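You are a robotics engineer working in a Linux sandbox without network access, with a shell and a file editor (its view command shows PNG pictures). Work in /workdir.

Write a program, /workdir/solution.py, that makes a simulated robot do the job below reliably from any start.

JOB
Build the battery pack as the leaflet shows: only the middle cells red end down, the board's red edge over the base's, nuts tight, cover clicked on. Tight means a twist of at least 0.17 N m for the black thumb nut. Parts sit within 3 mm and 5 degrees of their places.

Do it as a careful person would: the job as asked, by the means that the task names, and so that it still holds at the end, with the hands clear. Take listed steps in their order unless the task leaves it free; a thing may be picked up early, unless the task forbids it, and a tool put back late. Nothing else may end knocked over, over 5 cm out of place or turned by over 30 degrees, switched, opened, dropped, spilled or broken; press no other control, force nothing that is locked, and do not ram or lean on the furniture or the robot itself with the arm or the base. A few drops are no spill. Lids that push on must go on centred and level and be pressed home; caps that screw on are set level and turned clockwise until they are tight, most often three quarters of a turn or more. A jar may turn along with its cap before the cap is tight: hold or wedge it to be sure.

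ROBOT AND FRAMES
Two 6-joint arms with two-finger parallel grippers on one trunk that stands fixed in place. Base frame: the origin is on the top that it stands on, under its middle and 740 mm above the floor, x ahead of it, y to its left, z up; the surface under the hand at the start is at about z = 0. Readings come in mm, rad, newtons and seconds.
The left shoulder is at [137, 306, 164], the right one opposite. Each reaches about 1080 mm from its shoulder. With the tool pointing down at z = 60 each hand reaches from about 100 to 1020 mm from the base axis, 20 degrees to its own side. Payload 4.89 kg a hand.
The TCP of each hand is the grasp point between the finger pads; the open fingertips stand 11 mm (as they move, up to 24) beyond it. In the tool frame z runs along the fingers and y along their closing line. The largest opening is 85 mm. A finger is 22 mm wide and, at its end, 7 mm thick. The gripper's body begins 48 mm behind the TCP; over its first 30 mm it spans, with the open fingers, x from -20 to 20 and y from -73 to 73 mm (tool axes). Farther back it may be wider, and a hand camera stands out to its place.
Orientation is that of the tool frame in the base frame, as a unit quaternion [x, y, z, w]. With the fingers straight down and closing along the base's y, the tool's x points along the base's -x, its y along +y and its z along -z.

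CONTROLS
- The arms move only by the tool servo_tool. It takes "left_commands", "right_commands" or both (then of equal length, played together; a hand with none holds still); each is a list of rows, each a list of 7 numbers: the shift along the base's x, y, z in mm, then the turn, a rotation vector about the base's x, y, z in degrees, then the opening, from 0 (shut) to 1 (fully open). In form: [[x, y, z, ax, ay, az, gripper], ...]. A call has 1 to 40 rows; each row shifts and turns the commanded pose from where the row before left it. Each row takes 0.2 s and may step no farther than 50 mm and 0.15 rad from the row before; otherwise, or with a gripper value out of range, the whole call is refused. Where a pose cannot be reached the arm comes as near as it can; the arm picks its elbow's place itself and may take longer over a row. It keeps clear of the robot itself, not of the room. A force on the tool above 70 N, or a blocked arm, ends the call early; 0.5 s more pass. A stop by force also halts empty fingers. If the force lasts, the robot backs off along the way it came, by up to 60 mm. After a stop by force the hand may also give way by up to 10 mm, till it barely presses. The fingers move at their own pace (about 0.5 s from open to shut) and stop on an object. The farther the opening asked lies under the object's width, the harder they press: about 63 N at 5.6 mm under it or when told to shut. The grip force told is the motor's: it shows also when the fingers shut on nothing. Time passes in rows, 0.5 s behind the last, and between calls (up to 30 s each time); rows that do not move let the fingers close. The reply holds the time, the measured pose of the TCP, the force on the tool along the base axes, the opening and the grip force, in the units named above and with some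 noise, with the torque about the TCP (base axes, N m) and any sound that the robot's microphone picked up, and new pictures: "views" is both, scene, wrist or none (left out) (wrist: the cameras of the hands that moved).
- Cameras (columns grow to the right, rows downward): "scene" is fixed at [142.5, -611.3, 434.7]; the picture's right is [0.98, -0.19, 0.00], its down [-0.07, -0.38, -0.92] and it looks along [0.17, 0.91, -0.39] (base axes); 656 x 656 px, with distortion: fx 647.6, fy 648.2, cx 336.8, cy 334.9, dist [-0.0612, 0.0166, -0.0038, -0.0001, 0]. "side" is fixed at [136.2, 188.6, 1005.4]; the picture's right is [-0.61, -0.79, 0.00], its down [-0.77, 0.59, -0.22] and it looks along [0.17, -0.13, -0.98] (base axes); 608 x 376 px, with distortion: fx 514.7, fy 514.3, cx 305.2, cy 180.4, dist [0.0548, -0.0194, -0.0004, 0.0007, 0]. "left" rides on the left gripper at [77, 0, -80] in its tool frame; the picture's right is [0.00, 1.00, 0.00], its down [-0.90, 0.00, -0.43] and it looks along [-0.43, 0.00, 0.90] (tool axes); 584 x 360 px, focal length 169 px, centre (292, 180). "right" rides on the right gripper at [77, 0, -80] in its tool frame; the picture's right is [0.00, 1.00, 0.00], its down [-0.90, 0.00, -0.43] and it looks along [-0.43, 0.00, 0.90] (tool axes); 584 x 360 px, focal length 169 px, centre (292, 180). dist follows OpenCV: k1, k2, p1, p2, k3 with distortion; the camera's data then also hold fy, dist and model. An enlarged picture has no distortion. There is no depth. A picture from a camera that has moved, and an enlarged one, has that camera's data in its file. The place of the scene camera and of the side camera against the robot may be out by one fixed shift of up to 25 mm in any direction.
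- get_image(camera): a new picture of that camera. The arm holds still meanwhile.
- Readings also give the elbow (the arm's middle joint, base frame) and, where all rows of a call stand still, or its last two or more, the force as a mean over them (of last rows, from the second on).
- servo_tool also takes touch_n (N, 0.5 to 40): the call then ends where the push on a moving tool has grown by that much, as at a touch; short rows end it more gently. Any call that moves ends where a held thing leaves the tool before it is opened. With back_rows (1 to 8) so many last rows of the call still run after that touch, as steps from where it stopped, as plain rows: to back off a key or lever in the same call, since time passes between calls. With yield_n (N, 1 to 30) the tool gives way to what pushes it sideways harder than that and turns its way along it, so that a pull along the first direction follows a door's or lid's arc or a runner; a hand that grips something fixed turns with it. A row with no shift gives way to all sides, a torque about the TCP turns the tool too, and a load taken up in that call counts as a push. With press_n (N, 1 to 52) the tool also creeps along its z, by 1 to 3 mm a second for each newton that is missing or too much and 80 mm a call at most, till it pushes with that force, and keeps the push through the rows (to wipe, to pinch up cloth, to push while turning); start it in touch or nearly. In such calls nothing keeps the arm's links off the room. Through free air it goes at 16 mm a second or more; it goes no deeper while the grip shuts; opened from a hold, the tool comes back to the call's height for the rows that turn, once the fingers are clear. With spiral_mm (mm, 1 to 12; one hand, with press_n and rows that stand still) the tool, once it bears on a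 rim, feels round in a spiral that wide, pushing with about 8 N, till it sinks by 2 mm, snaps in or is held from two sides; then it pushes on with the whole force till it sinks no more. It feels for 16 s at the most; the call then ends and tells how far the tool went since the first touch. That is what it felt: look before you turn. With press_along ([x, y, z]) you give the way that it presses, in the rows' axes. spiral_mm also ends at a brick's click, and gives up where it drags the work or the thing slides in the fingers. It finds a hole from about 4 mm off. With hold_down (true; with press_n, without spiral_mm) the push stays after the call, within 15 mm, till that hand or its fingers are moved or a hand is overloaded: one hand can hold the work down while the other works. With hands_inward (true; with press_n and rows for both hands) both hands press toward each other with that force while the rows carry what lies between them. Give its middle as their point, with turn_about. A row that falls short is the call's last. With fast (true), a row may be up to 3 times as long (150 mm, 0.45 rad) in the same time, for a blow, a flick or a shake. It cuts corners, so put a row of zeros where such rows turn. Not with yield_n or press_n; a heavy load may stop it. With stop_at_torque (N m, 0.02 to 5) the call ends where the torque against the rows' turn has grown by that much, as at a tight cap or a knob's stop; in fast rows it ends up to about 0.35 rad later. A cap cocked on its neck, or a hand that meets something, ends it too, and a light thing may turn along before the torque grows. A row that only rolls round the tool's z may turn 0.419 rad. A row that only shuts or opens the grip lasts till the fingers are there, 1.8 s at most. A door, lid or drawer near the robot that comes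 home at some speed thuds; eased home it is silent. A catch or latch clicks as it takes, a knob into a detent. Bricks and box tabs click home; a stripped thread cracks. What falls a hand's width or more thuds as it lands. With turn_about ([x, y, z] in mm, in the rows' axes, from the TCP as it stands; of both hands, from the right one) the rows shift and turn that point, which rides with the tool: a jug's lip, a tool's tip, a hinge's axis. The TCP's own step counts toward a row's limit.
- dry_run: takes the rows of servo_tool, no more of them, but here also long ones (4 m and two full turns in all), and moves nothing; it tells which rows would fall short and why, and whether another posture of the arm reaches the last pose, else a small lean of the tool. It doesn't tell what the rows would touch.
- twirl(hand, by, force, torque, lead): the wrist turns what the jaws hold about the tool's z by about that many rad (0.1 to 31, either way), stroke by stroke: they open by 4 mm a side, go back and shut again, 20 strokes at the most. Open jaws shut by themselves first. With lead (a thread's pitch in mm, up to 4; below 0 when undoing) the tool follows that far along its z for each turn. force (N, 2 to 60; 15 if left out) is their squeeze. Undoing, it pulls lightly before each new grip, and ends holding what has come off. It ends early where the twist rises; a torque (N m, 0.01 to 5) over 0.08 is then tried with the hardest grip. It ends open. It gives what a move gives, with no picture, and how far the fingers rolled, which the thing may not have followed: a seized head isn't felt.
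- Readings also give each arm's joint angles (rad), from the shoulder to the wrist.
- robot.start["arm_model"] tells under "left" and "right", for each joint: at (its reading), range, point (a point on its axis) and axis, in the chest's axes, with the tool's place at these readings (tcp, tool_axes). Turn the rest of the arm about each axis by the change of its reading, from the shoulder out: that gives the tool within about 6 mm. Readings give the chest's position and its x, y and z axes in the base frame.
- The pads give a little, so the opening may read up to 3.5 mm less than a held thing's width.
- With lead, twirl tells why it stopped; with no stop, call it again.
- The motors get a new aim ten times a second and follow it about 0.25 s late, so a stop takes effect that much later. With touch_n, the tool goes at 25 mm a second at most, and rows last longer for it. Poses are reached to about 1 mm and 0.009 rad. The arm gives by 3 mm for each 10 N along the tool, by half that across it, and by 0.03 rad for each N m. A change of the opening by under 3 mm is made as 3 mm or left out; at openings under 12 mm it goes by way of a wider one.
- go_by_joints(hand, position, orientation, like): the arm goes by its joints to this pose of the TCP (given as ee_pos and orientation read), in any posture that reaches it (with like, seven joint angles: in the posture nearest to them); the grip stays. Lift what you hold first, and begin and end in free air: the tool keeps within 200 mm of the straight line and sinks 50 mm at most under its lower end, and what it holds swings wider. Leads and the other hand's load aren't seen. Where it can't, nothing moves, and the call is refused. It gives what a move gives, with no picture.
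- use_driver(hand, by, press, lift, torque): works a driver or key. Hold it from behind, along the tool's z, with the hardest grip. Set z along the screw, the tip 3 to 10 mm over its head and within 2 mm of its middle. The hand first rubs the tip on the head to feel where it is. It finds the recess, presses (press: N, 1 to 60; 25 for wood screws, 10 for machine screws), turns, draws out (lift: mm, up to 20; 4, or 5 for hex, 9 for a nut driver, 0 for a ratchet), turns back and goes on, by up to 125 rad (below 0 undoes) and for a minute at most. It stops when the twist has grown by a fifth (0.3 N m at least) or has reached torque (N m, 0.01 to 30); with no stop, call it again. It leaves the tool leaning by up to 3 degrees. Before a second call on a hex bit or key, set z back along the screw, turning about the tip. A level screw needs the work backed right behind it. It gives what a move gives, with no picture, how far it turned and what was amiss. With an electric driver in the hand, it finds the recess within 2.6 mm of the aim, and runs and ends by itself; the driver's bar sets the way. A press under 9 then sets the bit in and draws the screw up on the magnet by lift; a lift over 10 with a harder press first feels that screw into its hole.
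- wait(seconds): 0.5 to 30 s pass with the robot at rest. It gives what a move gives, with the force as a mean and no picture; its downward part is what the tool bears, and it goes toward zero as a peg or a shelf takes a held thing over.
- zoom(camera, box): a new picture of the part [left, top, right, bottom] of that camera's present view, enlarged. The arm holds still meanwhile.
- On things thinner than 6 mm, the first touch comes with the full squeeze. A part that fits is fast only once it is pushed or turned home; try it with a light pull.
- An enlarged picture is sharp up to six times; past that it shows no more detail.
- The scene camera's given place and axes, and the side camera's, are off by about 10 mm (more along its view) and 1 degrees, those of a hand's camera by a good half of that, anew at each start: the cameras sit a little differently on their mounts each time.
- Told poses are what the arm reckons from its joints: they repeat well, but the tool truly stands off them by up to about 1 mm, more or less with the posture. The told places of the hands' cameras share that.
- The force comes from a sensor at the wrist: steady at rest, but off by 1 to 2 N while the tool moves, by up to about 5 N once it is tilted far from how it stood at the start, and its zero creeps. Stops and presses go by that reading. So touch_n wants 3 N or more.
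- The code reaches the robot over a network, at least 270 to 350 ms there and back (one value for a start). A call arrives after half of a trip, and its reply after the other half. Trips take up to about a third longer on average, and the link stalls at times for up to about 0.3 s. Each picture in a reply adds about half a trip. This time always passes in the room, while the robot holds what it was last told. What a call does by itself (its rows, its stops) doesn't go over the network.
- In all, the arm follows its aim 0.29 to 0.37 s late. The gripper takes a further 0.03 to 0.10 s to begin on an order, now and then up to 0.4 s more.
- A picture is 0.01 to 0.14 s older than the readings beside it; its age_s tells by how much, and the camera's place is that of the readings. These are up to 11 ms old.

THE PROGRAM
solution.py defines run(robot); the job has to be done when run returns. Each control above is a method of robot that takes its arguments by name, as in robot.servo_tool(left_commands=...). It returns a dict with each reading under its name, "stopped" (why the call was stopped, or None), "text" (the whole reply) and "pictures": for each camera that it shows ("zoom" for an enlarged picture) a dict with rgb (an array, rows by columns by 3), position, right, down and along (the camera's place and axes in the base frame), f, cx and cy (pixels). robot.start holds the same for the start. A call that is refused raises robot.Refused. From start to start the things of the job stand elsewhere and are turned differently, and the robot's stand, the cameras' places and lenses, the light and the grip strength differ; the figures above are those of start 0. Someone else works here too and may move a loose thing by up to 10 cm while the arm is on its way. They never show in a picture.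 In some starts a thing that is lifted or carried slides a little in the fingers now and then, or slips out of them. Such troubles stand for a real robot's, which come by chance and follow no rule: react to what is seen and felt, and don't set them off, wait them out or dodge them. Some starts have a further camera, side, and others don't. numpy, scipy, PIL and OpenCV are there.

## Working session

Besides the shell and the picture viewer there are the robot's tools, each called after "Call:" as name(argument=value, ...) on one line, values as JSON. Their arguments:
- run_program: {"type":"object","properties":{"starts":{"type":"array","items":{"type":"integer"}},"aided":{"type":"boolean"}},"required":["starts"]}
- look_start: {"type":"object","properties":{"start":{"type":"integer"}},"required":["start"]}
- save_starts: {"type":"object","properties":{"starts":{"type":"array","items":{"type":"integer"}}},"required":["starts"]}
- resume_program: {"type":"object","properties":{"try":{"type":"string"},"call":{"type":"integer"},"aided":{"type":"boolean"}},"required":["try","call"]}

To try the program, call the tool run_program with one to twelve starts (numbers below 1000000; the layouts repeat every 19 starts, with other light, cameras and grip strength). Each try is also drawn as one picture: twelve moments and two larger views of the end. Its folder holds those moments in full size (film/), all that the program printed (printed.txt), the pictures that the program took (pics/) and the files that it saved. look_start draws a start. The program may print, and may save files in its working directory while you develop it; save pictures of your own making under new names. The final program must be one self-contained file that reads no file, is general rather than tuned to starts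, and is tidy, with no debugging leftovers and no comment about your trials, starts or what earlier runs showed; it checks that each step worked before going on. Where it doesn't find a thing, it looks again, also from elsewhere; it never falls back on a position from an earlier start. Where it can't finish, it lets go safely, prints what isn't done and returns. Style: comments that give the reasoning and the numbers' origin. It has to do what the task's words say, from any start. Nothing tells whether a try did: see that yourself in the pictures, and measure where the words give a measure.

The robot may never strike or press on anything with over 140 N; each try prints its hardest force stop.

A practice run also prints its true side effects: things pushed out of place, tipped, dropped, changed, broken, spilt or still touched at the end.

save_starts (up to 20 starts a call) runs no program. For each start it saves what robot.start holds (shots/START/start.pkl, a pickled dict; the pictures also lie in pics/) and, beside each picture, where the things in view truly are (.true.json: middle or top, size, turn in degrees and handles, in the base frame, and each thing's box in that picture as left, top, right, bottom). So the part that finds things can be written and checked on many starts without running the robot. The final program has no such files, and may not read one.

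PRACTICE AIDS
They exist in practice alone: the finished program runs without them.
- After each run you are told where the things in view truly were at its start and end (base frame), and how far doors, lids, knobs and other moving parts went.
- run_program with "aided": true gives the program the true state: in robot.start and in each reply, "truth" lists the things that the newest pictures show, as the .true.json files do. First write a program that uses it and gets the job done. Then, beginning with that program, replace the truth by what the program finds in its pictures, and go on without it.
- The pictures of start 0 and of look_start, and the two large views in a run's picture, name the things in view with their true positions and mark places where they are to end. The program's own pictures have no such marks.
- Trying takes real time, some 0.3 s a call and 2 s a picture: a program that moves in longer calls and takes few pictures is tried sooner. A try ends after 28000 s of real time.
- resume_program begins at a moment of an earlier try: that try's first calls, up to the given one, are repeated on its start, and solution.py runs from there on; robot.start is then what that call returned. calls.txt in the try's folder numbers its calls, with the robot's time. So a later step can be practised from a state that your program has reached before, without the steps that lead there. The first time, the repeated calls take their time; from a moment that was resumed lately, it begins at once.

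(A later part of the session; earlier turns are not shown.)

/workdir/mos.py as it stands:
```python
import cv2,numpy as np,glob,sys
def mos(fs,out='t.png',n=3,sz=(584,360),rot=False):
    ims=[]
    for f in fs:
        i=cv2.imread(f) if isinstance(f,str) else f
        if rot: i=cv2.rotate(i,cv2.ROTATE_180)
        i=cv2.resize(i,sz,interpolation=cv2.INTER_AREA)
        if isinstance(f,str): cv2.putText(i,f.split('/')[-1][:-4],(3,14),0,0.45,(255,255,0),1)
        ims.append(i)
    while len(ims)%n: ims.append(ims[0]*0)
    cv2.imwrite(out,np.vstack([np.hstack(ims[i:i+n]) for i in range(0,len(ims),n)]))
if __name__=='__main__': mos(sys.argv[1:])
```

```bash
cd /workdir; cat src/f_parts.py src/g_find.py
```

```text
# ---------------------------------------------------------------------------------------
# The parts. Each one's frame has its origin in the middle of the face that it is seated
# on, z up and x toward the pack's red end.
# ---------------------------------------------------------------------------------------

CELL_PLACES = [(x, y) for x in (-24, 0, 24) for y in (-17.5, 17.5)]
STUDS = (-47, 47)
STUD_TOP = 89


def base_shape():
    shape = Shape(3)
    shape.box((-69, 69), (-38, 38), (0, 6), "black", 1).box((-61.2, 61.2), (-31.2, 31.2), (6, 13), "black", 1)
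    for x in (-24, 0, 24):
        shape.patch((x - 5.1, x + 5.1), (-24.1, 24.1), (13.3, 13.3), Z, None)
    shape.patch((52.8, 58.9), (-27.1, 27.1), (13.3, 13.3), Z, "red")
    shape.patch((62.8, 68.8), (-33.3, 33.3), (6.3, 6.3), Z, "red")
    for x in STUDS:
        shape.cylinder(2.4, (13, STUD_TOP - 3), None, x, rims=())
    return shape


def holder_shape():
    # The holes' rims show at the foot of their chamfers, 1.1 mm under the faces.
    shape = Shape(3).box((-58, 58), (-29, 29), (0, 18), "white", slack=1.3)
    for z, up in ((16.9, 1), (1.1, -1)):
        for x, y in CELL_PLACES:
            shape.disc(9.35, x, y, z, None, up)
        for x in STUDS:
            shape.disc(2.8, x, 0, z, None, up)
    return shape


def cell_shape():
    shape = Shape(2, is_round=True).cylinder(9, (0, 57), "teal", rims=(-1,)).cylinder(9, (57, 65), "red")
    return shape.disc(3.8, 0, 0, 65, None).disc(7.3, 0, 0, 0, None, -1)


def spacer_shape():
    shape = Shape(1.5, is_round=True).cylinder(7.5, (0, 29), "blue")
    return shape.disc(2.95, 0, 0, 29, None).disc(2.95, 0, 0, 0, None, -1)


def board_shape():
    shape = Shape(2.5).box((-58, 58), (-29, 29), (0, 1.6), "green")
    shape.patch((53, 58), (-27.2, 27.2), (1.7, 1.7), Z, "red")
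    for x in STUDS:
        shape.disc(3.3, x, 0, 1.6, None)
    for x, y in itertools.product((-24, 0, 24), (-22, 22)):
        shape.disc(3, x, y, 1.7, None).patch((x + 8, x + 14), (y - 1.6, y + 1.6), (1.7, 1.7), Z, None)
    shape.box((-27, -5), (-11, 11), (1.6, 13), "white").box((5, 27), (-11, 11), (1.6, 13), "black")
    for y in MODULE_PINS:
        shape.disc(1.3, -16, y, 13, None)
    for y in FUSE_BLADES:
        shape.patch((14.15, 17.85), (y - 4, y + 4), (13, 13), Z, None)
    return shape


def nut_shape():
    shape = Shape(1.5, is_round=True).cylinder(6, (0, 7), "black", rims=(-1,)).cylinder(12.5, (7, 16), "black")
    return shape.disc(2.8, 0, 0, 16, None).disc(2.8, 0, 0, 0, None, -1)


MODULE_PINS, FUSE_BLADES, PIN_LENGTH = (6, -1.5, -6), (-4.7, 4.7), 7


def module_shape():
    shape = Shape(1.2).box((-7, 7), (-13, 13), (0, 14), "purple", 0.8)
    for y in MODULE_PINS:
        shape.cylinder(0.75, (-PIN_LENGTH, 0), None, 0, y, rims=())
    return shape


def fuse_shape():
    shape = Shape(1).box((-2.75, 2.75), (-9.5, 9.5), (0, 13), "yellow", 0.6)
    for y in FUSE_BLADES:
        shape.box((-0.4, 0.4), (y - 2.6, y + 2.6), (-PIN_LENGTH, 0), None)
    return shape


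def cover_shape():
    shape = Shape(4).box((-65, 65), (-35, 35), (0, 111), "orange", 3)
    shape.box((-34, 34), (-7, 7), (111, 131), "grey", 3)
    return shape.patch((-42, 42), (-35.1, -35.1), (41, 80), -Y, "grey")


class Kind:
    """A sort of part.

    paints: the colours by which it is first picked out. rests: the turns from upright in
    which it can lie. symmetry: how many turns about its z look alike, 0 for a round part.
    props: the heights and tilts (degrees) at which it may be borne, and play: how far off
    these it may be."""

    def __init__(self, name, shape, paints, rests, symmetry, props=((0, 0),), play=(0.7, 0.7)):
        self.name, self.shape, self.paints, self.symmetry = name, shape, paints, symmetry
        self.props, self.play = props, play
        self.skin = np.vstack([solid.skin(4) for solid in shape.solids])
        self.middle = (self.skin.min(axis=0) + self.skin.max(axis=0)) / 2
        self.radius = norm(self.skin - self.middle, axis=1).max()
        painted = shape.spots[np.isin(shape.colours, paints), 0]
        self.blot = (painted.min(axis=0) + painted.max(axis=0)) / 2 * [symmetry > 0, symmetry > 0, 1]
        self.blot_width = np.sqrt(np.ptp(painted[:, :2], axis=0).prod())
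        self.rests = []      # poses on the bench, with the blot of paint over the origin
        for rotvec in rests:
            T = turn(rotvec) @ shift(*-self.blot)
            self.rests.append(shift(z=-apply(T, self.skin)[:, 2].min()) @ T)

    def yaws(self, rest, count):
        """Turns about the vertical, 1/count of a round apart, without those that look alike."""
        repeats = (self.symmetry or count) if abs(rest[2, 2]) > 0.9 else 1
        return np.arange(max(1, count // repeats)) * 2 * pi / count


UPRIGHT, OVER = 0 * X, pi * X
BASE = Kind("base", base_shape(), ["red"], [UPRIGHT], 1)
HOLDER = Kind("holder", holder_shape(), ["white"], [UPRIGHT], 2)
# Cells stand on the bench or 6 mm higher in their rack; the board may lean on its cradle.
CELL = Kind("cell", cell_shape(), ["teal", "red"], [UPRIGHT, OVER, pi / 2 * Y], 0, [(0, 0), (6, 0)])
SPACER = Kind("spacer", spacer_shape(), ["blue"], [UPRIGHT, pi / 2 * Y], 0)
BOARD = Kind("board", board_shape(), ["green"], [UPRIGHT], 1, [(0, 0), (14, 0), (11, 10), (11, -10)], (6, 8))
NUT = Kind("nut", nut_shape(), ["black"], [UPRIGHT, OVER], 0)
MODULE = Kind("module", module_shape(), ["purple"], [pi / 2 * Y, -pi / 2 * Y, OVER], 1)
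FUSE = Kind("fuse", fuse_shape(), ["yellow"], [pi / 2 * Y], 2)
COVER = Kind("cover", cover_shape(), ["orange"], [UPRIGHT, -pi / 2 * X, pi / 2 * X], 1)
NEEDED = {COVER: 1, BOARD: 1, HOLDER: 2, CELL: 6, BASE: 1, SPACER: 2, MODULE: 1, FUSE: 1, NUT: 2}


class Part:
    """One real part and where it is thought to be."""

    def __init__(self, kind, pose):
        self.kind, self.pose = kind, pose

    @property
    def middle(self):
        return apply(self.pose, self.kind.middle)

    @property
    def skin(self):
        return apply(self.pose, self.kind.skin)

    @property
    def solids(self):
        return [solid.moved(self.pose) for solid in self.kind.shape.solids]

    def distance(self, points):
        return np.min([solid.distance(points) for solid in self.solids], axis=0)

    def overlaps(self, other):
        distance = norm(self.middle - other.middle)
        if distance > self.kind.radius + other.kind.radius:
            return False
        return distance < 12 or min(self.distance(other.skin).min(), other.distance(self.skin).min()) < -3


# ---------------------------------------------------------------------------------------
# Finding parts: by paint first, then by shape
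# ---------------------------------------------------------------------------------------

BENCH_CORNER, BENCH_SIZE = np.array([-60, -480]), np.array([700, 1080])
RACK_TOP = 24


def on_grid(picture, image, z, step, outside=0):
    """An image of the picture's size, laid on a level grid over the bench."""
    rows, columns = (BENCH_SIZE / step).astype(int)
    return cv2.warpPerspective(image, picture.from_plane(z, BENCH_CORNER, step), (columns, rows),
                               flags=cv2.INTER_LINEAR | cv2.WARP_INVERSE_MAP, borderValue=(outside,) * 3)


def paint_of(picture, kind):
    return np.max([picture.likeness(colour) for colour in kind.paints], axis=0)


def paint_places(pictures, kind, step=3.0):
    """The points where the pictures agree best on a blot of the kind's paint, best first.

    Drawings on the leaflets have the same paints, but shift from view to view."""
    heights = sorted({round(apply(rest, kind.blot)[2] + kind.props[-1][0]) for rest in kind.rests})
    blur, layers = kind.blot_width / 4 / step, []
    for z in heights:
        votes = sum(on_grid(p, paint_of(p, kind), z, step) for p in pictures)
        views = sum(on_grid(p, np.ones(p.rgb.shape[:2], np.float32), z, step) for p in pictures)
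        share = (votes / (views + 0.5)).astype(np.float32)
        layers.append(cv2.GaussianBlur(share, (0, 0), blur) - cv2.GaussianBlur(share, (0, 0), 3 * blur))
    best = np.max(layers, axis=0)
    peaks = (best == ndimage.maximum_filter(best, int(4 * blur) + 3)) & (best > 0.02)
    points = np.c_[BENCH_CORNER + step * np.argwhere(peaks), np.take(heights, np.argmax(layers, axis=0)[peaks])]
    return points[np.argsort(-best[peaks])]


def best_views(pictures, kind, place, count=5):
    """The pictures that show the most of the kind's paint round a point, and the share of
    those that ought to show it that do."""
    reach = kind.blot_width * np.linspace(-0.5, 0.5, 7)
    points = lattice(reach, reach, [0]) + place
    pictures = [p for p in pictures if in_sight(p, points, ()).mean() > 0.75]
    if not pictures:
        return [], 0
    paints = np.array([sample(paint_of(p, kind), p.project(points)[None]).mean() for p in pictures])
    good = [pictures[i] for i in np.argsort(-paints) if paints[i] > 0.35 * paints.max()]
    return good[:count], len(good) / (len(pictures) + 0.5)


def racked(kind, poses):
    """Whether cells at these poses stand in the rack, which hides their feet."""
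    return (kind is CELL) & (abs(apply(poses, kind.middle)[..., 2] - 38.5) < 3)


def hiding(kind, T):
    x, y, _ = T[:3, 3]
    return [block((x - 25, x + 25), (y - 25, y + 25), (0, RACK_TOP))] if racked(kind, T) else []


def paint_support(pictures, kind, poses):
    """For each pose, how well the spots that face the cameras have their colours (-1 to 1).

    A spot that shows another of the part's colours counts against the pose: that tells a
    cell's ends apart, and the board's."""
    shape = kind.shape
    colours, total, weights = sorted(set(shape.colours)), 0, 1e-6
    floor = RACK_TOP * racked(kind, poses)[:, None] - 1
    for colour in colours:
        spots = shape.spots[shape.colours == colour]
        spots = spots[np.random.default_rng(0).permutation(len(spots))[:120]]
        points, normals = (spots[:, i] @ poses[:, :3, :3].transpose(0, 2, 1) for i in (0, 1))
        points = points + poses[:, None, :3, 3]
        found, facing = 0, 1e-6
        for picture in pictures:
            rivals = [picture.likeness(other) for other in colours if other != colour]
            image = picture.likeness(colour) - (np.max(rivals, axis=0) * 0.6 if rivals else 0)
            faces = (unit(picture.camera[:3, 3] - points) * normals).sum(axis=2) - 0.1
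            faces = np.maximum(faces, 0) * (points[..., 2] > floor)
            found = found + (sample(image, picture.project(points)) * faces).sum(axis=1)
            facing = facing + faces.sum(axis=1)
        weight = np.sqrt(facing * np.sum(shape.colours == colour) / len(spots))
        total, weights = total + weight * found / facing, weights + weight
    return total / weights


def resting_prior(kind, T):
    """A part may lie anywhere, but its height and tilt are known within its play."""
    drop, tilt = kind.play
    return Prior(T, [10, 10, drop], [tilt, tilt, 20])


def guesses_by_paint(pictures, kind, place):
    """Poses near a place that fit the paint: all ways of resting climb toward it."""
    lying = [(turn(Z * yaw) @ shift(z=z) @ turn(Y * radians(tilt)) @ rest, number)
             for number, rest in enumerate(kind.rests) for z, tilt in kind.props for yaw in kind.yaws(rest, 16)]
    guesses, ways = shift(*place[:2]) @ np.array([T for T, _ in lying]), np.array([way for _, way in lying])
    for step in (0.4, 0.25, 0.25, 0.12, 0.12, 0.06, 0.06, 0.03):
        tries = [shift(*xy * step * kind.radius) @ guesses for xy in lattice([0, -1, 1], [0, -1, 1])]
        pivots = np.array([shift(*point) for point in apply(guesses, kind.blot)])
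        tries += [pivots @ turn(Z * angle) @ inv(pivots) @ guesses for angle in (-step, step)]
        tries = np.stack(tries, axis=1)
        support = paint_support(pictures, kind, tries.reshape(-1, 4, 4)).reshape(len(tries), -1)
        guesses, support = tries[np.arange(len(tries)), support.argmax(axis=1)], support.max(axis=1)
        order = np.argsort(-support)
        rank = np.array([np.sum(ways[order[:i]] == ways[number]) for i, number in enumerate(order)])
        keep = order[(rank == 0) | (rank < 16) & (support[order] > support.max() - 0.15 - step)]
        guesses, ways, support = guesses[keep], ways[keep], support[keep]
    distinct = []
    for T, way in zip(guesses[support > 0.25], ways):
        if all(apart(T, other)[0] > 3 or apart(T, other)[1] > 0.25 for other, _ in distinct):
            if sum(way == other for _, other in distinct) < 4:
                distinct.append((T, way))
    return [T for T, _ in distinct]


def locate(pictures, kind, place, others=()):
    """The pose near a point that explains the pictures best, and its merit: the shares of
    edges met and of paint found, and half the share of views that agree (2.5 at most)."""
    pictures, agreement = best_views(pictures, kind, place)
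    reach = np.clip(kind.radius / 15, 1.5, 4)
    reaches, best = (reach, 0.6 * reach, 0.3 * reach, 0.5), (0, None, None)

    def judged(T, share, guess):
        return share + paint_support(pictures, kind, T[None])[0] + agreement / 2, T, guess
    for guess in guesses_by_paint(pictures, kind, place) if pictures else []:
        result = fit(pictures, kind.shape, resting_prior(kind, guess), reaches, [*others, *hiding(kind, guess)])
        best = max(best, judged(*result, guess), key=lambda result: result[0])
    merit, T, guess = best
    if merit > 1.1:
        result = shaken_fit(pictures, kind.shape, resting_prior(kind, guess), reaches,
                            [reach, reach, 0, 0, 0, 0.07], 8, [*others, *hiding(kind, guess)], T)
        merit, T, _ = judged(*result, guess)
    return merit, T


def find(pictures, kind, count, known, least=1.5):
    """Up to so many parts of a kind that are none of the known parts, the surest first."""
    places, found = paint_places(pictures, kind), []
    for part in known:
        places = places[part.distance(places) > 2]
    for place in places[:2 * count + 5]:
        near = [part.solids[0] for part in known if norm(part.middle - place) < 200]
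        merit, T = locate(pictures, kind, place, near)
        if merit > least:
            found.append((merit, Part(kind, T)))
    parts = []
    for merit, part in sorted(found, key=lambda pair: -pair[0]):
        if not any(part.overlaps(other) for other in [*known, *parts]):
            parts.append(part)
    return parts[:count]


# ---------------------------------------------------------------------------------------
# Everything else on the bench, as a cloud of points
# ---------------------------------------------------------------------------------------

def edge_heights(pictures, heights, step):
    """For each pixel of each picture, the number of the height at which the pictures' edges
    agree best when they are laid on a level plane, and how well they agree there."""
    levels = [np.log(picture.smooth + 25) for picture in pictures]
    best = np.zeros((len(pictures), *PICTURE_SIZE[::-1]), np.float32)
    layer = np.zeros(best.shape, np.uint8)
    grid = tuple((BENCH_SIZE / step).astype(int))
    for number, z in enumerate(heights):
        total, views = np.zeros((*grid, 6), np.float32), np.zeros(grid, np.float32)
        for picture, level in zip(pictures, levels):
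            laid = on_grid(picture, level, z, step, np.nan)
            left, top, width, height = cv2.boundingRect(np.uint8(np.isfinite(laid[..., 0])))
            if min(width, height) > 3:
                window = np.s_[top:top + height, left:left + width]
                slopes = np.dstack([cv2.Sobel(laid[window], -1, *order, scale=1 / 8) for order in ((1, 0), (0, 1))])
                strength = np.sqrt(np.einsum("ijk,ijk->ij", slopes, slopes) + 0.06 ** 2)
                total[window] += np.nan_to_num(slopes / strength[..., None])
                views[window] += np.isfinite(strength)
        agreement = np.sqrt(np.einsum("ijk,ijk->ij", total, total)) / (views + 2) * np.float32(1 - z / 2000)
        for i, picture in enumerate(pictures):
            seen = cv2.warpPerspective(agreement, picture.from_plane(z, BENCH_CORNER, step), tuple(PICTURE_SIZE))
            layer[i][seen > best[i]] = number
            best[i] = np.maximum(best[i], seen)
    return layer, best


def strange_edges(picture, parts):
    """The picture's edge pixels that belong to none of the known parts."""
    edges = cv2.Canny(cv2.GaussianBlur(picture.rgb, (0, 0), 1), 25, 50, L2gradient=True)
    for solid in (solid for part in parts for solid in part.solids):
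        hull = cv2.convexHull(np.int32(np.clip(picture.project(solid.skin(12)), -3000, 3000)))
        cv2.fillConvexPoly(edges, hull, 0)
        cv2.polylines(edges, [hull], True, 0, 7)
    return edges > 0


def relief(pictures, parts, step=2.0):
    """Points on the edges of whatever else stands on the bench.

    A point counts if four pictures put an edge there, and their cameras don't stand in one
    line: an edge that runs along such a line would fit at any height."""
    heights = np.r_[np.arange(0, 60, 3.0), np.arange(60, 200, 4.0)]
    layer, agreement = edge_heights(pictures, heights, step)
    eyes = np.array([picture.camera[:3, 3] for picture in pictures])
    voters = np.zeros((len(heights), *(BENCH_SIZE / step).astype(int)), np.uint64)      # a bit for each picture
    cells, points = [], []
    for i, (picture, eye) in enumerate(zip(pictures, eyes)):
        v, u = np.nonzero(strange_edges(picture, parts) & (agreement[i] > 0.45))
        rays = apply(picture.camera, np.c_[(np.c_[u, v] - picture.centre) / picture.f, np.ones(len(u))]) - eye
        points.append(eye + rays * ((heights[layer[i][v, u]] - eye[2]) / rays[:, 2])[:, None])
        place = np.round((points[-1][:, :2] - BENCH_CORNER) / step).astype(int)
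        cells.append(np.c_[layer[i][v, u], place])
        for offset in lattice([-1, 0, 1], [0, 1], [0, 1]).astype(int):
            voters[tuple(np.clip(cells[-1] + offset, 0, np.array(voters.shape) - 1).T)] |= np.uint64(1 << i)
    bits = voters[tuple(np.clip(np.vstack(cells), 0, np.array(voters.shape) - 1).T)]
    groups, group_of = np.unique(bits, return_inverse=True)
    members = (groups[:, None] >> np.arange(len(pictures), dtype=np.uint64)) & np.uint64(1) > 0
    sound = np.array([row.sum() >= 4 and np.linalg.eigvalsh(np.cov(eyes[row, :2].T))[0] > 30 ** 2 for row in members])
    points = np.vstack(points)[sound[group_of]]
    points = np.unique(np.round(points[points[:, 2] > 5] / 3), axis=0) * 3
    for part in parts:
        points = points[part.distance(points) > 4]
    points = points[KDTree(points).query_ball_point(points, 8, return_length=True) >= 6]
    # Shadows' edges and chance agreements make small clusters that belong to nothing.
    tree = KDTree(points)
    _, cluster = connected_components(tree.sparse_distance_matrix(tree, 15, output_type="coo_matrix"))
    return points[np.bincount(cluster)[cluster] > 25]
```

```bash
cd /workdir; cat src/h_plan.py; cat dev.py; cat /tmp/p2.py; cat build.py
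```

```text
# ---------------------------------------------------------------------------------------
# Grasps
# ---------------------------------------------------------------------------------------

class Grasp:
    """A way to hold a part.

    tips: the point between the fingertips, in the part's frame. The fingers point along
    -up, leaning by so many degrees about the line along which they close. A part is seated
    only from a firm grasp; the others serve to stand it up or to get it out of a corner."""

    def __init__(self, tips, closing, width, lean, up, firm, flip):
        along = apply(turn(closing * radians(lean)), -up)
        closing = -closing if flip else closing
        self.T = frame(np.cross(closing, along), closing, along, tips) @ shift(z=-fingertip(width))
        self.width, self.lean, self.firm = width, abs(lean), firm


def grasps(tips, closing, width, leans=(0,), up=Z, firm=True):
    return [Grasp(tips, closing, width, lean, up, firm, flip) for lean in leans for flip in (False, True)]


def corner_grasps(corner, width, leans, firm=True):
    """Grasps for a flat plug that lies on its side. The fingers lean, so that a quarter turn
    brings its pins down. `corner` is the (x, z) of the pads' corner next to the bench."""
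    return [grasp for side in (-1, 1) for lean in leans
            for grasp in grasps((side * (corner[0] + 11 * cos(radians(lean))), 0, corner[1] - 11 * sin(radians(lean))),
                                Y, width, [side * lean], firm=firm)]


GRASPS = {
    HOLDER: [grasp for x in (0, -20, 20) for grasp in grasps((x, 0, 4), Y, 58)]
    + grasps((0, 0, 7), Y, 58, [25], firm=False),
    # Only 15 mm of a cell: the inner finger has to fit between the two rows of cells.
    CELL: [grasp for z, up in ((50, Z), (15, -Z)) for grasp in grasps((0, 0, z), Y, 18, up=up)
           + grasps((0, 0, z - 4 * up[2]), Y, 18, (45, 30, 60), up, firm=False)],
    SPACER: grasps((0, 0, 17), Y, 15) + grasps((1.5, 0, 15), Y, 15, (45, 25), firm=False),
    # The board is thin, so it is held by its two sockets.
    BOARD: grasps((0, 0, 3.8), Y, 22) + grasps((0, 0, 6.5), Y, 22, (-20, 20), firm=False),
    NUT: grasps((0, 0, 8.5), Y, 25) + grasps((-2, 0, 8.5), Y, 25, (20, 35), firm=False),
    MODULE: corner_grasps((-4.5, 11), 26, (45, 35, 55)) + grasps((0, 0, 4), Y, 26)
    + corner_grasps((-4.5, 18), 26, [90], firm=False),
    FUSE: corner_grasps((-2, 9.5), 19, (35, 45, 55)) + corner_grasps((-2, 17), 19, [90], firm=False),
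    # A cover that lies on its side is taken by the ends of its handle.
    COVER: grasps((0, 0, 113.5), Y, 14) + grasps((0, 0, 117), Y, 14, (-25, 25), firm=False) + [
        grasp for lean in (45, 60, 75, 90) for side in (-1, 1)
        for grasp in grasps((0, side * (90 - lean) / 15, 117 + lean / 10), X, 68, [side * lean], firm=False)],
}


def twins(kind):
    """The moves of a part that leave it as it was. Holders and spacers have two like ends."""
    count = kind.symmetry or 12
    spins = [turn(Z * 2 * pi * i / count) for i in range(count)]
    if kind in (HOLDER, SPACER):
        spins += [shift(z=2 * kind.middle[2]) @ turn(Y * pi) @ T for T in spins]
    return spins


@lru_cache(64)
def hand_skin(opening, step):
    """Points on the gripper, closest together on the pads."""
    fingers = finger_solids(opening)
    pads = fingers[0:2] + fingers[5:7]
    return np.vstack([solid.skin(step if solid in pads else 1.5 * step) for solid in fingers]
                     + [solid.skin(3 * step) for solid in HAND_BODY])


# ---------------------------------------------------------------------------------------
# The bench, and ways across it
# ---------------------------------------------------------------------------------------

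# The trunk's foot, its plate and its pole, and the two arms' feet.
ROBOT_BODY = [rod(50, (0, 80)), block((-75, 77), (-29, 29), (79, 107)), block((-150, 25), (-25, 25), (105, 700)),
              rod(80, (0, 100), 60, 420), rod(80, (0, 100), 60, -420)]
HUB = np.array([330, 200, 0])      # over the middle of the bench, on an arm's own side
AMPLE = 15.0                       # more room than this is no better


class Bench:
    """All that is known of what stands on the bench."""

    def __init__(self):
        self.parts, self.columns = [], KDTree([[0, 0, 0]])

    def set_relief(self, points):
        for solid in ROBOT_BODY:
            points = points[solid.distance(points) > 8]
        # What reaches the top of the relief is a leaflet, which leans on to 270 mm.
        points = np.r_[points, points[points[:, 2] > 165] + [20, 0, 45], points[points[:, 2] > 165] + [40, 0, 90]]
        # Only edges are seen, so all that lies under one counts as solid.
        columns = [points[points[:, 2] > z] * [1, 1, 0] + z * Z for z in np.arange(4, 290, 5)]
        self.columns = KDTree(np.unique(np.round(np.vstack([points, *columns]) / 2), axis=0) * 2)

    def distances(self, points, but, reach):
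        """For each point, how far it is from anything but the bench top and the given parts."""
        distances = np.minimum(self.columns.query(points, distance_upper_bound=reach)[0], reach)
        solids = [solid for part in self.parts if part not in but for solid in part.solids]
        low, high = points.min(axis=0), points.max(axis=0)
        for solid in solids + ROBOT_BODY:
            size = abs(solid.T[:3, :3]) @ solid.half + reach
            middle = solid.T[:3, 3]
            if (middle - size < high).all() and (middle + size > low).all():
                near = (abs(points - middle) < size).all(axis=1)
                distances[near] = np.minimum(distances[near], solid.distance(points[near]))
        return distances

    def room(self, points, but=()):
        return self.distances(points, but, AMPLE).min()

    def arm_room(self, arm, q, but=()):
        """The room round the arm's shoulder, forearm and wrist, taken as balls."""
        joints = arm.forward(q)[1]
        centres = np.array([joints[1], (joints[2] + joints[3]) / 2, *joints[3:5]])
        return (np.minimum(self.distances(centres, but, 90), centres[:, 2]) - [75, 50, 62, 62]).min()

    def route(self, arm, start, q, goal, load=None, but=(), opening=None):
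        """The lowest free way up, across and down, as poses and joint angles, or None.

        load: points on what the hand holds, in the tool frame. Low ways come first, as
        what slips out of the fingers then doesn't fall far."""
        body = hand_skin(round(opening or arm.opening), 7)
        body = body if load is None else np.r_[body, load]
        depth = max(T[2, 3] - apply(T, body)[:, 2].min() for T in (start, goal))
        for height, by_hub in itertools.product((0, 105, 150, 200, 290), (False, True)):
            z = max(height + depth, start[2, 3], goal[2, 3])
            corners = [placed(T, [*T[:2, 3], z]) for T in (start, goal)]
            if by_hub:
                corners.insert(1, placed(swing(start[:3, 2], -Z) @ start, HUB * [1, arm.sign, 1] + z * Z))
            way, last, angles = [], start, q
            for corner in [*corners, goal]:
                line = arm.line(last, angles, corner)
                if line is None:
                    break
                way, (last, angles) = way + line, line[-1]
            else:
                if self.passable(arm, [(start, q), *way], body, z, but):
                    return way
        return None

    def passable(self, arm, way, body, z, but):
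        """Whether a way has room: ample on its level stretch, less where it starts and ends."""
        for (A, _), (B, q) in zip(way, way[1:]):
            level = min(A[2, 3], B[2, 3]) > z - 1
            if not np.allclose(A, B, atol=0.01):
                poses = np.array([between(A, B, share, roll_between(A, B)) for share in (0.25, 0.5, 0.75, 1)])
                points = np.vstack([apply(T, body) for T in poses])
                if min(self.room(points, but), points[:, 2].min()) < (10 if level else 2):
                    return False
                if self.arm_room(arm, q, but) < 3:
                    return False
        return True

    def stance(self, part, pose, grasp, margins):
        """How the hand can stand to take or leave a part at a pose, or None.

        margins: by how much the fingers may open, widest first."""
        tool = pose @ grasp.T
        if tool[2, 2] > 0.1 or apply(tool, hand_skin(grasp.width, 7))[:, 2].min() < 0.3:
            return None
        play, opening = 0.5, None
        for margin in margins:
            wide = min(grasp.width + margin, FULL_OPENING)
            room = self.room(apply(tool, hand_skin(wide, 2.5)), [part])
            if min(room, margin / 2) > play:
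                play, opening = min(room, margin / 2), wide
            if room > margin / 2 or room < -margin / 2 - 2:
                break
        if opening is None:
            return None
        # The way out leads straight up, or from under the trunk's plate first to the side.
        hand, ahead = apply(tool, hand_skin(opening, 7)), unit(tool[:3, 2] * [1, 1, 0])
        body = np.r_[hand, apply(pose, part.kind.skin[::3])]
        for rise, aside in ((0, 0 * Z), (6, -45 * ahead), (20, 45 * ahead)):
            shifts = [rise * Z, rise * Z + aside / 2, *(aside + (rise + more) * Z for more in (0, 30, 60))]
            if all(solid.distance(body + move).min() > 2 for solid in ROBOT_BODY for move in shifts):
                if not rise or all(self.room(hand + move) > 1 for move in shifts):
                    return Stance(pose, grasp, opening, play + room / 10, rise * Z + aside)
        return None

    def stances(self, part, pose, grasp, margins):
        return list(filter(None, (self.stance(part, pose @ twin, grasp, margins) for twin in twins(part.kind))))

    def free_spots(self, part, count=4):
        """Places in the middle of the bench with the most room round them."""
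        spots = lattice(np.arange(150, 440, 10), np.arange(-260, 340, 10), [6])
        room, best = self.distances(spots, [part], 150), []
        room = np.minimum(room, self.distances(spots + 90 * Z, [part], 150))
        for _ in range(count):
            best.append(spots[room.argmax()] * [1, 1, 0])
            room[norm(spots - best[-1], axis=1) < 70] = -1
        return best


class Stance:
    """The hand at a part: the part's pose, the grasp, the fingers' opening, the play that
    this leaves, and the shift by which the hand first leaves."""

    def __init__(self, pose, grasp, opening, play, aside):
        self.pose, self.grasp, self.opening, self.play, self.aside = pose, grasp, opening, play, aside

    @property
    def tool(self):
        return self.pose @ self.grasp.T

    def above(self, height):
        return shift(*self.aside + height * Z) @ self.tool


import glob,pickle,sys,numpy as np,cv2
exec(''.join(open(f).read() for f in sorted(glob.glob('/workdir/src/*.py'))))
from mos import mos
class FakeRobot:
    def __init__(s,start): s.start=start
def load(run):
    d=pickle.load(open(glob.glob(f'/workdir/runs/{run}/data.pkl')[0],'rb'))
    arms={s:Arm(FakeRobot(d['start']),s) for s in('left','right')}
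    pics=[]
    for x in d['data']:
        arms[x['side']].width=x['width'];p=Picture(arms[x['side']],x['pic']);p.tag=x['tag'];p.width=x['width'];p.said=x['pose'];pics.append(p)
    return arms,pics
np.set_printoptions(precision=2,suppress=True,linewidth=170)

def draw(p,items,k=1,others=()):
    im=cv2.resize(p.rgb[...,::-1],None,fx=k,fy=k,interpolation=cv2.INTER_CUBIC)
    for shape,T in items:
        m=EdgeMatch(p,shape,T,0.5,others)
        for u,f,o in zip(p.project(apply(T,m.local)),m.found,m.offsets):
            cv2.circle(im,tuple(int(v) for v in ((u+.5)*k-.5)*8),int(6*k**.5),(0,255,0) if f and abs(o)<1 else (255,0,255),-1,cv2.LINE_AA,3)
    return im
def ortho(p,T,xs,ys,s):
    x,y=np.meshgrid(np.arange(*xs,s),np.arange(*ys,s)[::-1])
    return sample(p.rgb,p.project(apply(T,np.dstack([x,y,0*x]))))[...,::-1].copy()
def dims(P,build,par,prior,rounds=4,reach=(2,1.2,.8,.5),fixed=(),each=False):
    par=dict(par);T=prior.T
    for rc in reach:
        T,sc=fit(P,build(**par),prior,(max(rc,1),rc),T=T)
        Ts=[fit([p],build(**par),Prior(T,[.3,.3,.1],[.1,.1,.2]),(rc,))[0] if each else T for p in P]
        def cost(par):
            sh=build(**par);c=[]
            for p,t in zip(P,Ts):
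                m=EdgeMatch(p,sh,t,rc);s=max(.6,.4*rc*m.px_per_mm)
                c.extend(np.where(m.found,1-1/(1+(m.offsets/s)**2),1))
            return np.mean(c)
        for k in par:
            if k in fixed: continue
            ds=np.linspace(-rc,rc,11);cs=np.array([cost({**par,k:par[k]+d}) for d in ds]);i=int(np.clip(cs.argmin(),2,8))
            a=np.polyfit(ds[i-2:i+3],cs[i-2:i+3],2);par[k]+=np.clip(-a[1]/2/a[0],ds[i-1],ds[i+1]) if a[0]>0 else ds[cs.argmin()]
    T,sc=fit(P,build(**par),prior,(.5,),T=T)
    print({k:round(float(v),2) for k,v in par.items()},'T',T[:3,3],np.degrees(rotvec_of(T)),'score %.2f'%sc)
    return par,T
import inspect
def defaults(f): return {k:v.default for k,v in inspect.signature(f).parameters.items()}

def survey_of(n):
    r=glob.glob(f'/workdir/runs/01[12]_start{n}')[0]
    arms,pics=load(r.split('/')[-1])
    cal=pickle.load(open(r+'/cal.pkl','rb'))
    for a in arms.values(): a.camera_error=cal[a.side]
    truth=list(pickle.load(open(r+'/data.pkl','rb'))['truth'].values())
    return arms,pics,truth

import json
def file_pic(path):
    d=json.load(open(path+'.json'));d['rgb']=cv2.imread(path+'.png')[...,::-1].copy();return d

KINDS={k.name:k for k in NEEDED}
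def crops(pics,kind,T,n=4,size=220,k=3):
    out=[]
    for p in best_views(pics,kind,apply(T,kind.blot))[0][:n]:
        im=draw(p,[(kind.shape,T)],k);c=p.project(apply(T,kind.middle))*k
        r=int(max(60,1.3*k*kind.radius*p.f/norm(T[:3,3]-p.camera[:3,3])))
        out.append(cv2.resize(cv2.getRectSubPix(im,(2*r,2*r),tuple(map(float,c))),(size,size),interpolation=cv2.INTER_AREA))
    return out+[np.zeros((size,size,3),np.uint8)]*(n-len(out))

def cloud_image(cl,known):
    im=np.zeros((700,1080,3),np.uint8)
    for p in known:
        for x,y,z in p.skin: im[int(np.clip(639-x,0,699)),int(np.clip(599-y,0,1079))]=140
    cl=cl[np.argsort(cl[:,2])];col=cv2.applyColorMap(np.uint8(np.clip(np.sqrt(cl[:,2]/200),0,1)*255)[:,None],cv2.COLORMAP_TURBO)[:,0]
    for (x,y,z),c in zip(cl,col): cv2.circle(im,(int(599-y),int(639-x)),2,tuple(map(int,c)),-1)
    return im
def stored(n):
    return pickle.load(open(f'/tmp/cloud{n}.pkl','rb')),[Part(KINDS[k],T) for k,T in pickle.load(open(f'/tmp/known{n}.pkl','rb'))]
import sys;sys.path.insert(0,'/workdir')
import dev
from dev import *
import time
msgs=[]
dev.note=lambda *a:msgs.append(a)
from scipy.sparse.csgraph import connected_components
for n in map(int,sys.argv[1:]):
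    arms,pics,truth=survey_of(n);cl,kn=stored(n);del pics
    tree = KDTree(cl);_, c = connected_components(tree.sparse_distance_matrix(tree, 15, output_type="coo_matrix"));cl=cl[np.bincount(c)[c] > 25]
    b=Builder(arms['left'].robot);b.bench.parts=kn;T0=time.time();b.bench.set_relief(cl);b.pack=[p for p in kn if p.kind is BASE][0]
    b.arm=b.arms[0]
    def go(a,T): a.q=a.line(a.pose,a.q,T)[-1][1];a.pose=T
    for a in b.arms:
        a.clear_of_robot=lambda p:True
        a.follow=lambda poses,mm=0,a=a:[go(a,T) for T in poses]
        go(a,b.hub(a))
    def use(a):
        if a is not b.arm: b.arm=a;a.pose=b.hub(a);a.q=a.inverse(a.pose,a.q_model)
    b.use=use
    def take(part,pick): b.held=part;b.in_hand=inv(pick.grasp.T);b.arm.width=pick.grasp.width;return True
    def set_down(put):
        ok=b.travel(put.above(HOVER));b.held.pose=put.pose;b.held=None;line.append(f'RELAY{put.pose[:2,3].round()}z{put.pose[2,2]:.0f}'+('' if ok else '!!'))
    b.take,b.set_down,b.check_hold=take,set_down,lambda:0
    line=[]
    for step in STEPS:
        t0=time.time();msgs.clear()
        try:
            put=b.fetch(step);part=b.held
            if not b.travel(put.above(step.entry+40)): line.append('NOTRAVEL')
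            m=msgs[-1];line.append(f'{m[1][:3]}:{m[2][0]}'+(f'{m[3]}' if m[3] else '')+(f'(p{m[5]})' if m[5]<4 else '')+('A' if m[6].any() else '')+(f'(r{m[8]})' if m[8]<1.8 else ''))
        except Trouble as e:
            line.append('FAIL '+str(e));part=[p for p in b.bench.parts if p.kind is step.kind][0]
        rej=sum(m[0]=='rejected' for m in msgs)
        if rej: line[-1]+=f'x{rej}'
        b.held=None;b.bench.parts.remove(part);b.done.append(step);b.pack.kind=pack_kind(b.done)
        if time.time()-t0>8: line[-1]+=f'[{time.time()-t0:.0f}s]'
    print(n%19,f'{time.time()-T0:.0f}s',' '.join(line),flush=True)
import sys,glob
src=''.join(open(f).read() for f in sorted(glob.glob('/workdir/src/*.py')))
for extra in sys.argv[1:]: src+='\n\n'+open(extra).read()
open('/workdir/solution.py','w').write(src.rstrip()+'\n')
```

```bash
cd /workdir; cut -c1-260 runs/018_start0/notes.txt | tail -42; grep -n -E "^(38[5-9]|39[0-9]|40[0-9]|41[0-9]) " runs/018_start0/log.txt | cut -c1-420
```

```text
300 463s entry True 14.17 [ 0.6 -0.1 -0.9]
301 465s down True 2.27 [ 0.6  0.5 -0.9]
302 468s touch False 0.07 [0.2 0.4 0.3] right joints allow a turn about the tool's z of: [3.665, -2.269] | stopped in row 8 (right hand): the force on the tool changed by as much as was asked; the commanded pose now lies on the row's line, as far along as the 
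305 472s sight pack 0.66 0.37 at [252.9 118.7   0.7] d [0.17 0.24 0.06] r [-0.    0.   -0.06]
305 CHECKPOINT s06
308 477s chosen cell right 0 38 11.50 [0. 0. 0.] 21.50 1.90
309 477s sight cell 0.94 0.96 at [266.3  11.3   2.1] d [ 0.4  -1.04  1.49] r [0.26 0.2  0.62]
314 486s gripped cell 18.40 0.00 at [ 0.1 -0.2 75.1] d [ 0.11 -0.21  0.62] r [-0.27  0.05  0.12]
319 494s sight pack 0.72 0.36 at [252.9 118.3   0.7] d [-0.02 -0.39  0.03] r [ 0.14  0.24 -0.04]
322 497s in hand cell 0.66 0.00 at [272.7  97.1  99.7] d [-0.83 -0.09  1.89] r [-0.04  1.11 -0.  ]
324 502s settled cell 0.00 0.00 at [273.7  93.3 111.8] d [-0.01  0.08  0.46] r [0.08 0.08 0.29]
325 505s entry True 14.56 [ 0.3  0.3 -1.1]
326 507s down True 2.56 [ 0.4 -0.3 -0.6]
327 509s touch False 1.06 [0.6 0.3 0.5] right joints allow a turn about the tool's z of: [3.665, -2.269] | stopped in row 7 (right hand): the force on the tool changed by as much as was asked; the commanded pose now lies on the row's line, as far along as the 
329 513s pressed right joints allow a turn about the tool's z of: [3.665, -2.269] -4.04 [0.6 1.9 2.1]
332 517s sight pack 0.67 0.34 at [252.9 118.5   1. ] d [0.03 0.24 0.35] r [ 0.23 -0.05  0.12]
332 CHECKPOINT s07
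335 523s chosen spacer right 0 35 11.50 [0. 0. 0.] 25 3.30
336 523s sight spacer 0.93 0.99 at [238.5 287.2   0.7] d [ 0.49 -0.03  0.55] r [-0.24 -0.25  0.6 ]
346 542s gripped spacer 14.80 0.00 at [ 0.5 -0.5 41.9] d [ 0.5  -0.52  0.29] r [-0.15  0.05 -0.08]
351 549s sight pack 0.76 0.35 at [253.  118.5   1.5] d [ 0.1  -0.07  0.5 ] r [-0.29 -0.13 -0.01]
354 552s in hand spacer 0.72 0.00 at [247.7 164.5 105.8] d [-0.12  0.1   0.32] r [-0.28  0.14  0.  ]
357 558s settled spacer 0.00 0.00 at [248.  164.8 136.5] d [ 0.01 -0.    0.34] r [ 0.15 -0.24 -0.08]
358 561s entry True 54.44 [ 0.7  0.1 -0.8]
359 566s down True 2.34 [ 0.8  0.  -0.5]
360 568s touch False -0.56 [ 1.   0.3 -0.1] right joints allow a turn about the tool's z of: [3.665, -2.269] | stopped in row 8 (right hand): the force on the tool changed by as much as was asked; the commanded pose now lies on the row's line, as far along as 
363 572s sight pack 0.73 0.35 at [252.6 118.4   1.3] d [-0.42 -0.05 -0.19] r [-0.09  0.09  0.01]
363 CHECKPOINT s08
366 578s chosen spacer right 0 35 11.50 [0. 0. 0.] 25 3.30
367 578s sight spacer 1.00 1.00 at [ 306.2 -117.     0.2] d [ 0.46  0.23 -0.22] r [ 0.83 -0.15  0.  ]
377 596s gripped spacer 13.90 0.00 at [-0.4 -0.2 42.2] d [-0.4  -0.19  0.58] r [ 0.13  0.15 -0.08]
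382 604s sight pack 0.65 0.26 at [253.1 118.3   1.6] d [ 0.46 -0.11  0.26] r [ 0.38 -0.06 -0.2 ]
385 608s in hand spacer 0.95 0.00 at [258.2  71.3 104.4] d [-0.13  0.32 -0.2 ] r [-0.09  0.29  0.  ]
392 620s settled spacer 0.00 0.00 at [258.5  70.2 134.9] d [0.1  0.38 0.02] r [-0.29 -0.    0.28]
393 622s entry True 54.62 [ 0.5  0.7 -0.6]
394 625s down False 46.22 [0.5 1.2 0.1]
395 626s touch False 46.22 [0.8 0.8 0.2] right joints allow a turn about the tool's z of: [3.665, -2.269] | stopped in row 4 (right hand): the force on the tool changed by as much as was asked; the commanded pose now lies on the row's line, as far along as the
397 630s pressed right joints allow a turn about the tool's z of: [3.665, -2.269] 46.12 [0.5 3.4 2.5]
400 634s sight pack 0.67 0.40 at [252.9 118.7   0.9] d [-0.16  0.43 -0.71] r [0.04 0.17 0.18]
400 CHECKPOINT s09
403 641s chosen holder right 0 78 11.50 [0. 0. 0.] 68 5.80
404 641s sight holder 0.99 0.98 at [341.3 379.9   0.2] d [-0.22  0.14 -0.96] r [-0.05  0.28 -0.  ]
246:385 608s zoom {'camera': 'right', 'box': [251, 180, 349, 240]} => 
247:386 610s servo_tool {'right_commands': '3 rows sum [-0.2  -0.58  0.48  0.62 -0.15 -0.12] g6.0'} => right_ee_pos: [258.2, 70.0, 147.2] | right_wrist_force: [0.3, 0.2, -0.5] | right_moment: [-0.01, 0.02, 0.0] | right_grip_width: 13.9 | right joints allow a turn about the tool's z of: [3.665, -2.269]
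248:387 611s servo_tool {'right_commands': '3 rows sum [ 0.2  -0.18 -2.32 -0.36  0.13 -0.11] g6.0'} => right_ee_pos: [258.4, 70.2, 144.4] | right_wrist_force: [0.5, 0.6, -0.7] | right_moment: [-0.08, 0.06, 0.02] | right_grip_width: 13.9 | right joints allow a turn about the tool's z of: [3.665, -2.269]
249:388 613s servo_tool {'right_commands': '3 rows sum [ 0.   -0.38 -1.52  0.13 -0.01 -0.12] g6.0'} => right_ee_pos: [258.2, 69.2, 143.3] | right_wrist_force: [0.6, 0.0, -0.7] | right_moment: [-0.01, 0.08, -0.01] | right_grip_width: 13.9 | right joints allow a turn about the tool's z of: [3.665, -2.269]
250:389 615s servo_tool {'right_commands': '3 rows sum [ 0.2   0.62 -2.42  0.13 -0.01 -0.12] g6.0'} => right_ee_pos: [259.1, 69.8, 140.8] | right_wrist_force: [0.6, 0.5, -0.1] | right_moment: [-0.08, 0.09, 0.02] | right_grip_width: 13.9 | right joints allow a turn about the tool's z of: [3.665, -2.269]
251:390 616s servo_tool {'right_commands': '3 rows sum [-0.7   0.02 -1.92 -0.19 -0.03  0.21] g6.0'} => right_ee_pos: [258.1, 70.1, 138.7] | right_wrist_force: [0.6, 0.3, -0.2] | right_moment: [-0.03, 0.07, 0.01] | right_grip_width: 13.9 | right joints allow a turn about the tool's z of: [3.665, -2.269]
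252:391 618s servo_tool {'right_commands': '3 rows sum [ 0.3  -0.28 -1.82 -0.12  0.06  0.21] g6.0'} => right_ee_pos: [258.2, 70.2, 136.7] | right_wrist_force: [0.4, -0.3, -0.1] | right_moment: [0.03, 0.06, 0.01] | right_grip_width: 13.9 | right joints allow a turn about the tool's z of: [3.665, -2.269]
253:392 620s servo_tool {'right_commands': '3 rows sum [ 0.    0.   -1.82 -0.   -0.   -0.  ] g6.0'} => right_ee_pos: [258.5, 70.2, 134.9] | right_wrist_force: [-0.1, -0.2, 0.0] | right_moment: [0.03, -0.01, 0.01] | right_grip_width: 13.9 | right joints allow a turn about the tool's z of: [3.665, -2.269]
254:393 622s servo_tool {'right_commands': '9 rows sum [ 0.  0. -7. -0. -0. -0.] g6.0', 'touch_n': 5} => right_ee_pos: [258.1, 69.8, 128.5] | right_wrist_force: [0.5, 0.7, -0.6] | right_moment: [0.04, 0.07, 0.0] | right_grip_width: 13.9 | right joints allow a turn about the tool's z of: [3.665, -2.269]
255:394 625s servo_tool {'right_commands': '20 rows sum [  0.     0.   -51.62  -0.    -0.    -0.  ] g6.0', 'touch_n': 8} => right_ee_pos: [258.7, 70.1, 120.1] | right_wrist_force: [0.5, 1.2, 0.1] | right_moment: [-0.12, 0.08, 0.02] | right_grip_width: 13.9 | right joints allow a turn about the tool's z of: [3.665, -2.269] | stopped in row 6 (right hand): the force on the tool changed by as much as was asked; the comm
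256:395 626s servo_tool {'right_commands': '40 rows sum [  0.     0.   -51.22  -0.    -0.    -0.  ] g6.0', 'touch_n': 6} => right_ee_pos: [258.7, 70.1, 120.1] | right_wrist_force: [0.8, 0.8, 0.2] | right_moment: [-0.09, 0.11, 0.01] | right_grip_width: 13.9 | right joints allow a turn about the tool's z of: [3.665, -2.269] | stopped in row 4 (right hand): the force on the tool changed by as much as was asked; the comm
257:396 628s servo_tool {'right_commands': '5 rows sum [0. 0. 0. 0. 0. 0.] g6.0', 'press_n': 15, 'press_along': [0, 0, -1]} => right_ee_pos: [259.0, 70.3, 120.0] | right_wrist_force: [-1.2, -2.5, 14.0] | right_moment: [-0.18, 0.22, 0.03] | right_grip_width: 13.9 | right joints allow a turn about the tool's z of: [3.665, -2.269]
258:397 630s servo_tool {'right_commands': '4 rows sum [ 0.   0.   5.1  0.   0.  -0. ] g6.0'} => right_ee_pos: [258.8, 70.0, 120.0] | right_wrist_force: [0.5, 3.4, 2.5] | right_moment: [-0.06, 0.12, 0.01] | right_grip_width: 13.9 | right joints allow a turn about the tool's z of: [3.665, -2.269]
259:398 632s servo_tool {'right_commands': '1 rows sum [0. 0. 0. 0. 0. 0.] g25.0'} => right_ee_pos: [258.7, 70.0, 119.0] | right_wrist_force: [0.3, 0.4, -0.4] | right_moment: [-0.08, 0.06, 0.02] | right_grip_width: 24.8 | right joints allow a turn about the tool's z of: [3.665, -2.269]
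260:399 634s servo_tool {'right_commands': '8 rows sum [ 0.  0. 55. -0. -0.  0.] g25.0'} => right_ee_pos: [258.5, 69.5, 174.6] | right_wrist_force: [0.5, 0.6, -0.9] | right_moment: [-0.09, 0.08, 0.0] | right_grip_width: 24.8 | right joints allow a turn about the tool's z of: [3.665, -2.269]
261:400 634s zoom {'camera': 'right', 'box': [197, 129, 397, 252]} => 
262:401 634s dry_run {'right_commands': '9 rows sum [  82.94  310.25 -150.07   -1.04   -0.21  -12.84] g78.0'} => every row is in reach
263:402 634s dry_run {'right_commands': '15 rows sum [ -5.18  48.   -90.36  -0.1    0.23  -0.1 ] g78.0'} => every row is in reach
264:403 641s servo_tool {'right_commands': '17 rows sum [ 82.94 310.25 -95.07  -1.04  -0.21 -12.84] g78.0'} => right_ee_pos: [341.6, 379.7, 78.8] | right_wrist_force: [1.0, -0.2, -0.1] | right_moment: [0.02, 0.15, 0.04] | right_grip_width: 78.0 | right joints allow a turn about the tool's z of: [3.316, -2.618]
265:404 641s zoom {'camera': 'right', 'box': [193, 115, 405, 246]} => 
266:405 644s servo_tool {'right_commands': '5 rows sum [ -0.27   0.22 -30.97   0.01   0.01   0.13] g78.0'} => right_ee_pos: [341.4, 379.8, 47.7] | right_wrist_force: [0.8, -0.1, -0.6] | right_moment: [0.04, 0.12, 0.01] | right_grip_width: 78.0 | right joints allow a turn about the tool's z of: [3.316, -2.618]
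267:406 645s servo_tool {'right_commands': '3 rows sum [  0.     0.   -11.87   0.    -0.    -0.  ] g78.0'} => right_ee_pos: [341.4, 379.5, 36.6] | right_wrist_force: [0.1, 0.6, -0.2] | right_moment: [-0.08, 0.03, 0.02] | right_grip_width: 78.0 | right joints allow a turn about the tool's z of: [3.316, -2.618]
268:407 648s servo_tool {'right_commands': '7 rows sum [  0.     0.   -12.26   0.    -0.    -0.  ] g78.0', 'touch_n': 6} => right_ee_pos: [341.5, 380.0, 31.5] | right_wrist_force: [1.3, 0.7, 2.2] | right_moment: [-0.07, 0.19, -0.01] | right_grip_width: 78.0 | right joints allow a turn about the tool's z of: [3.316, -2.618] | stopped in row 5 (right hand): the force on the tool changed by as much as was asked; the com
```

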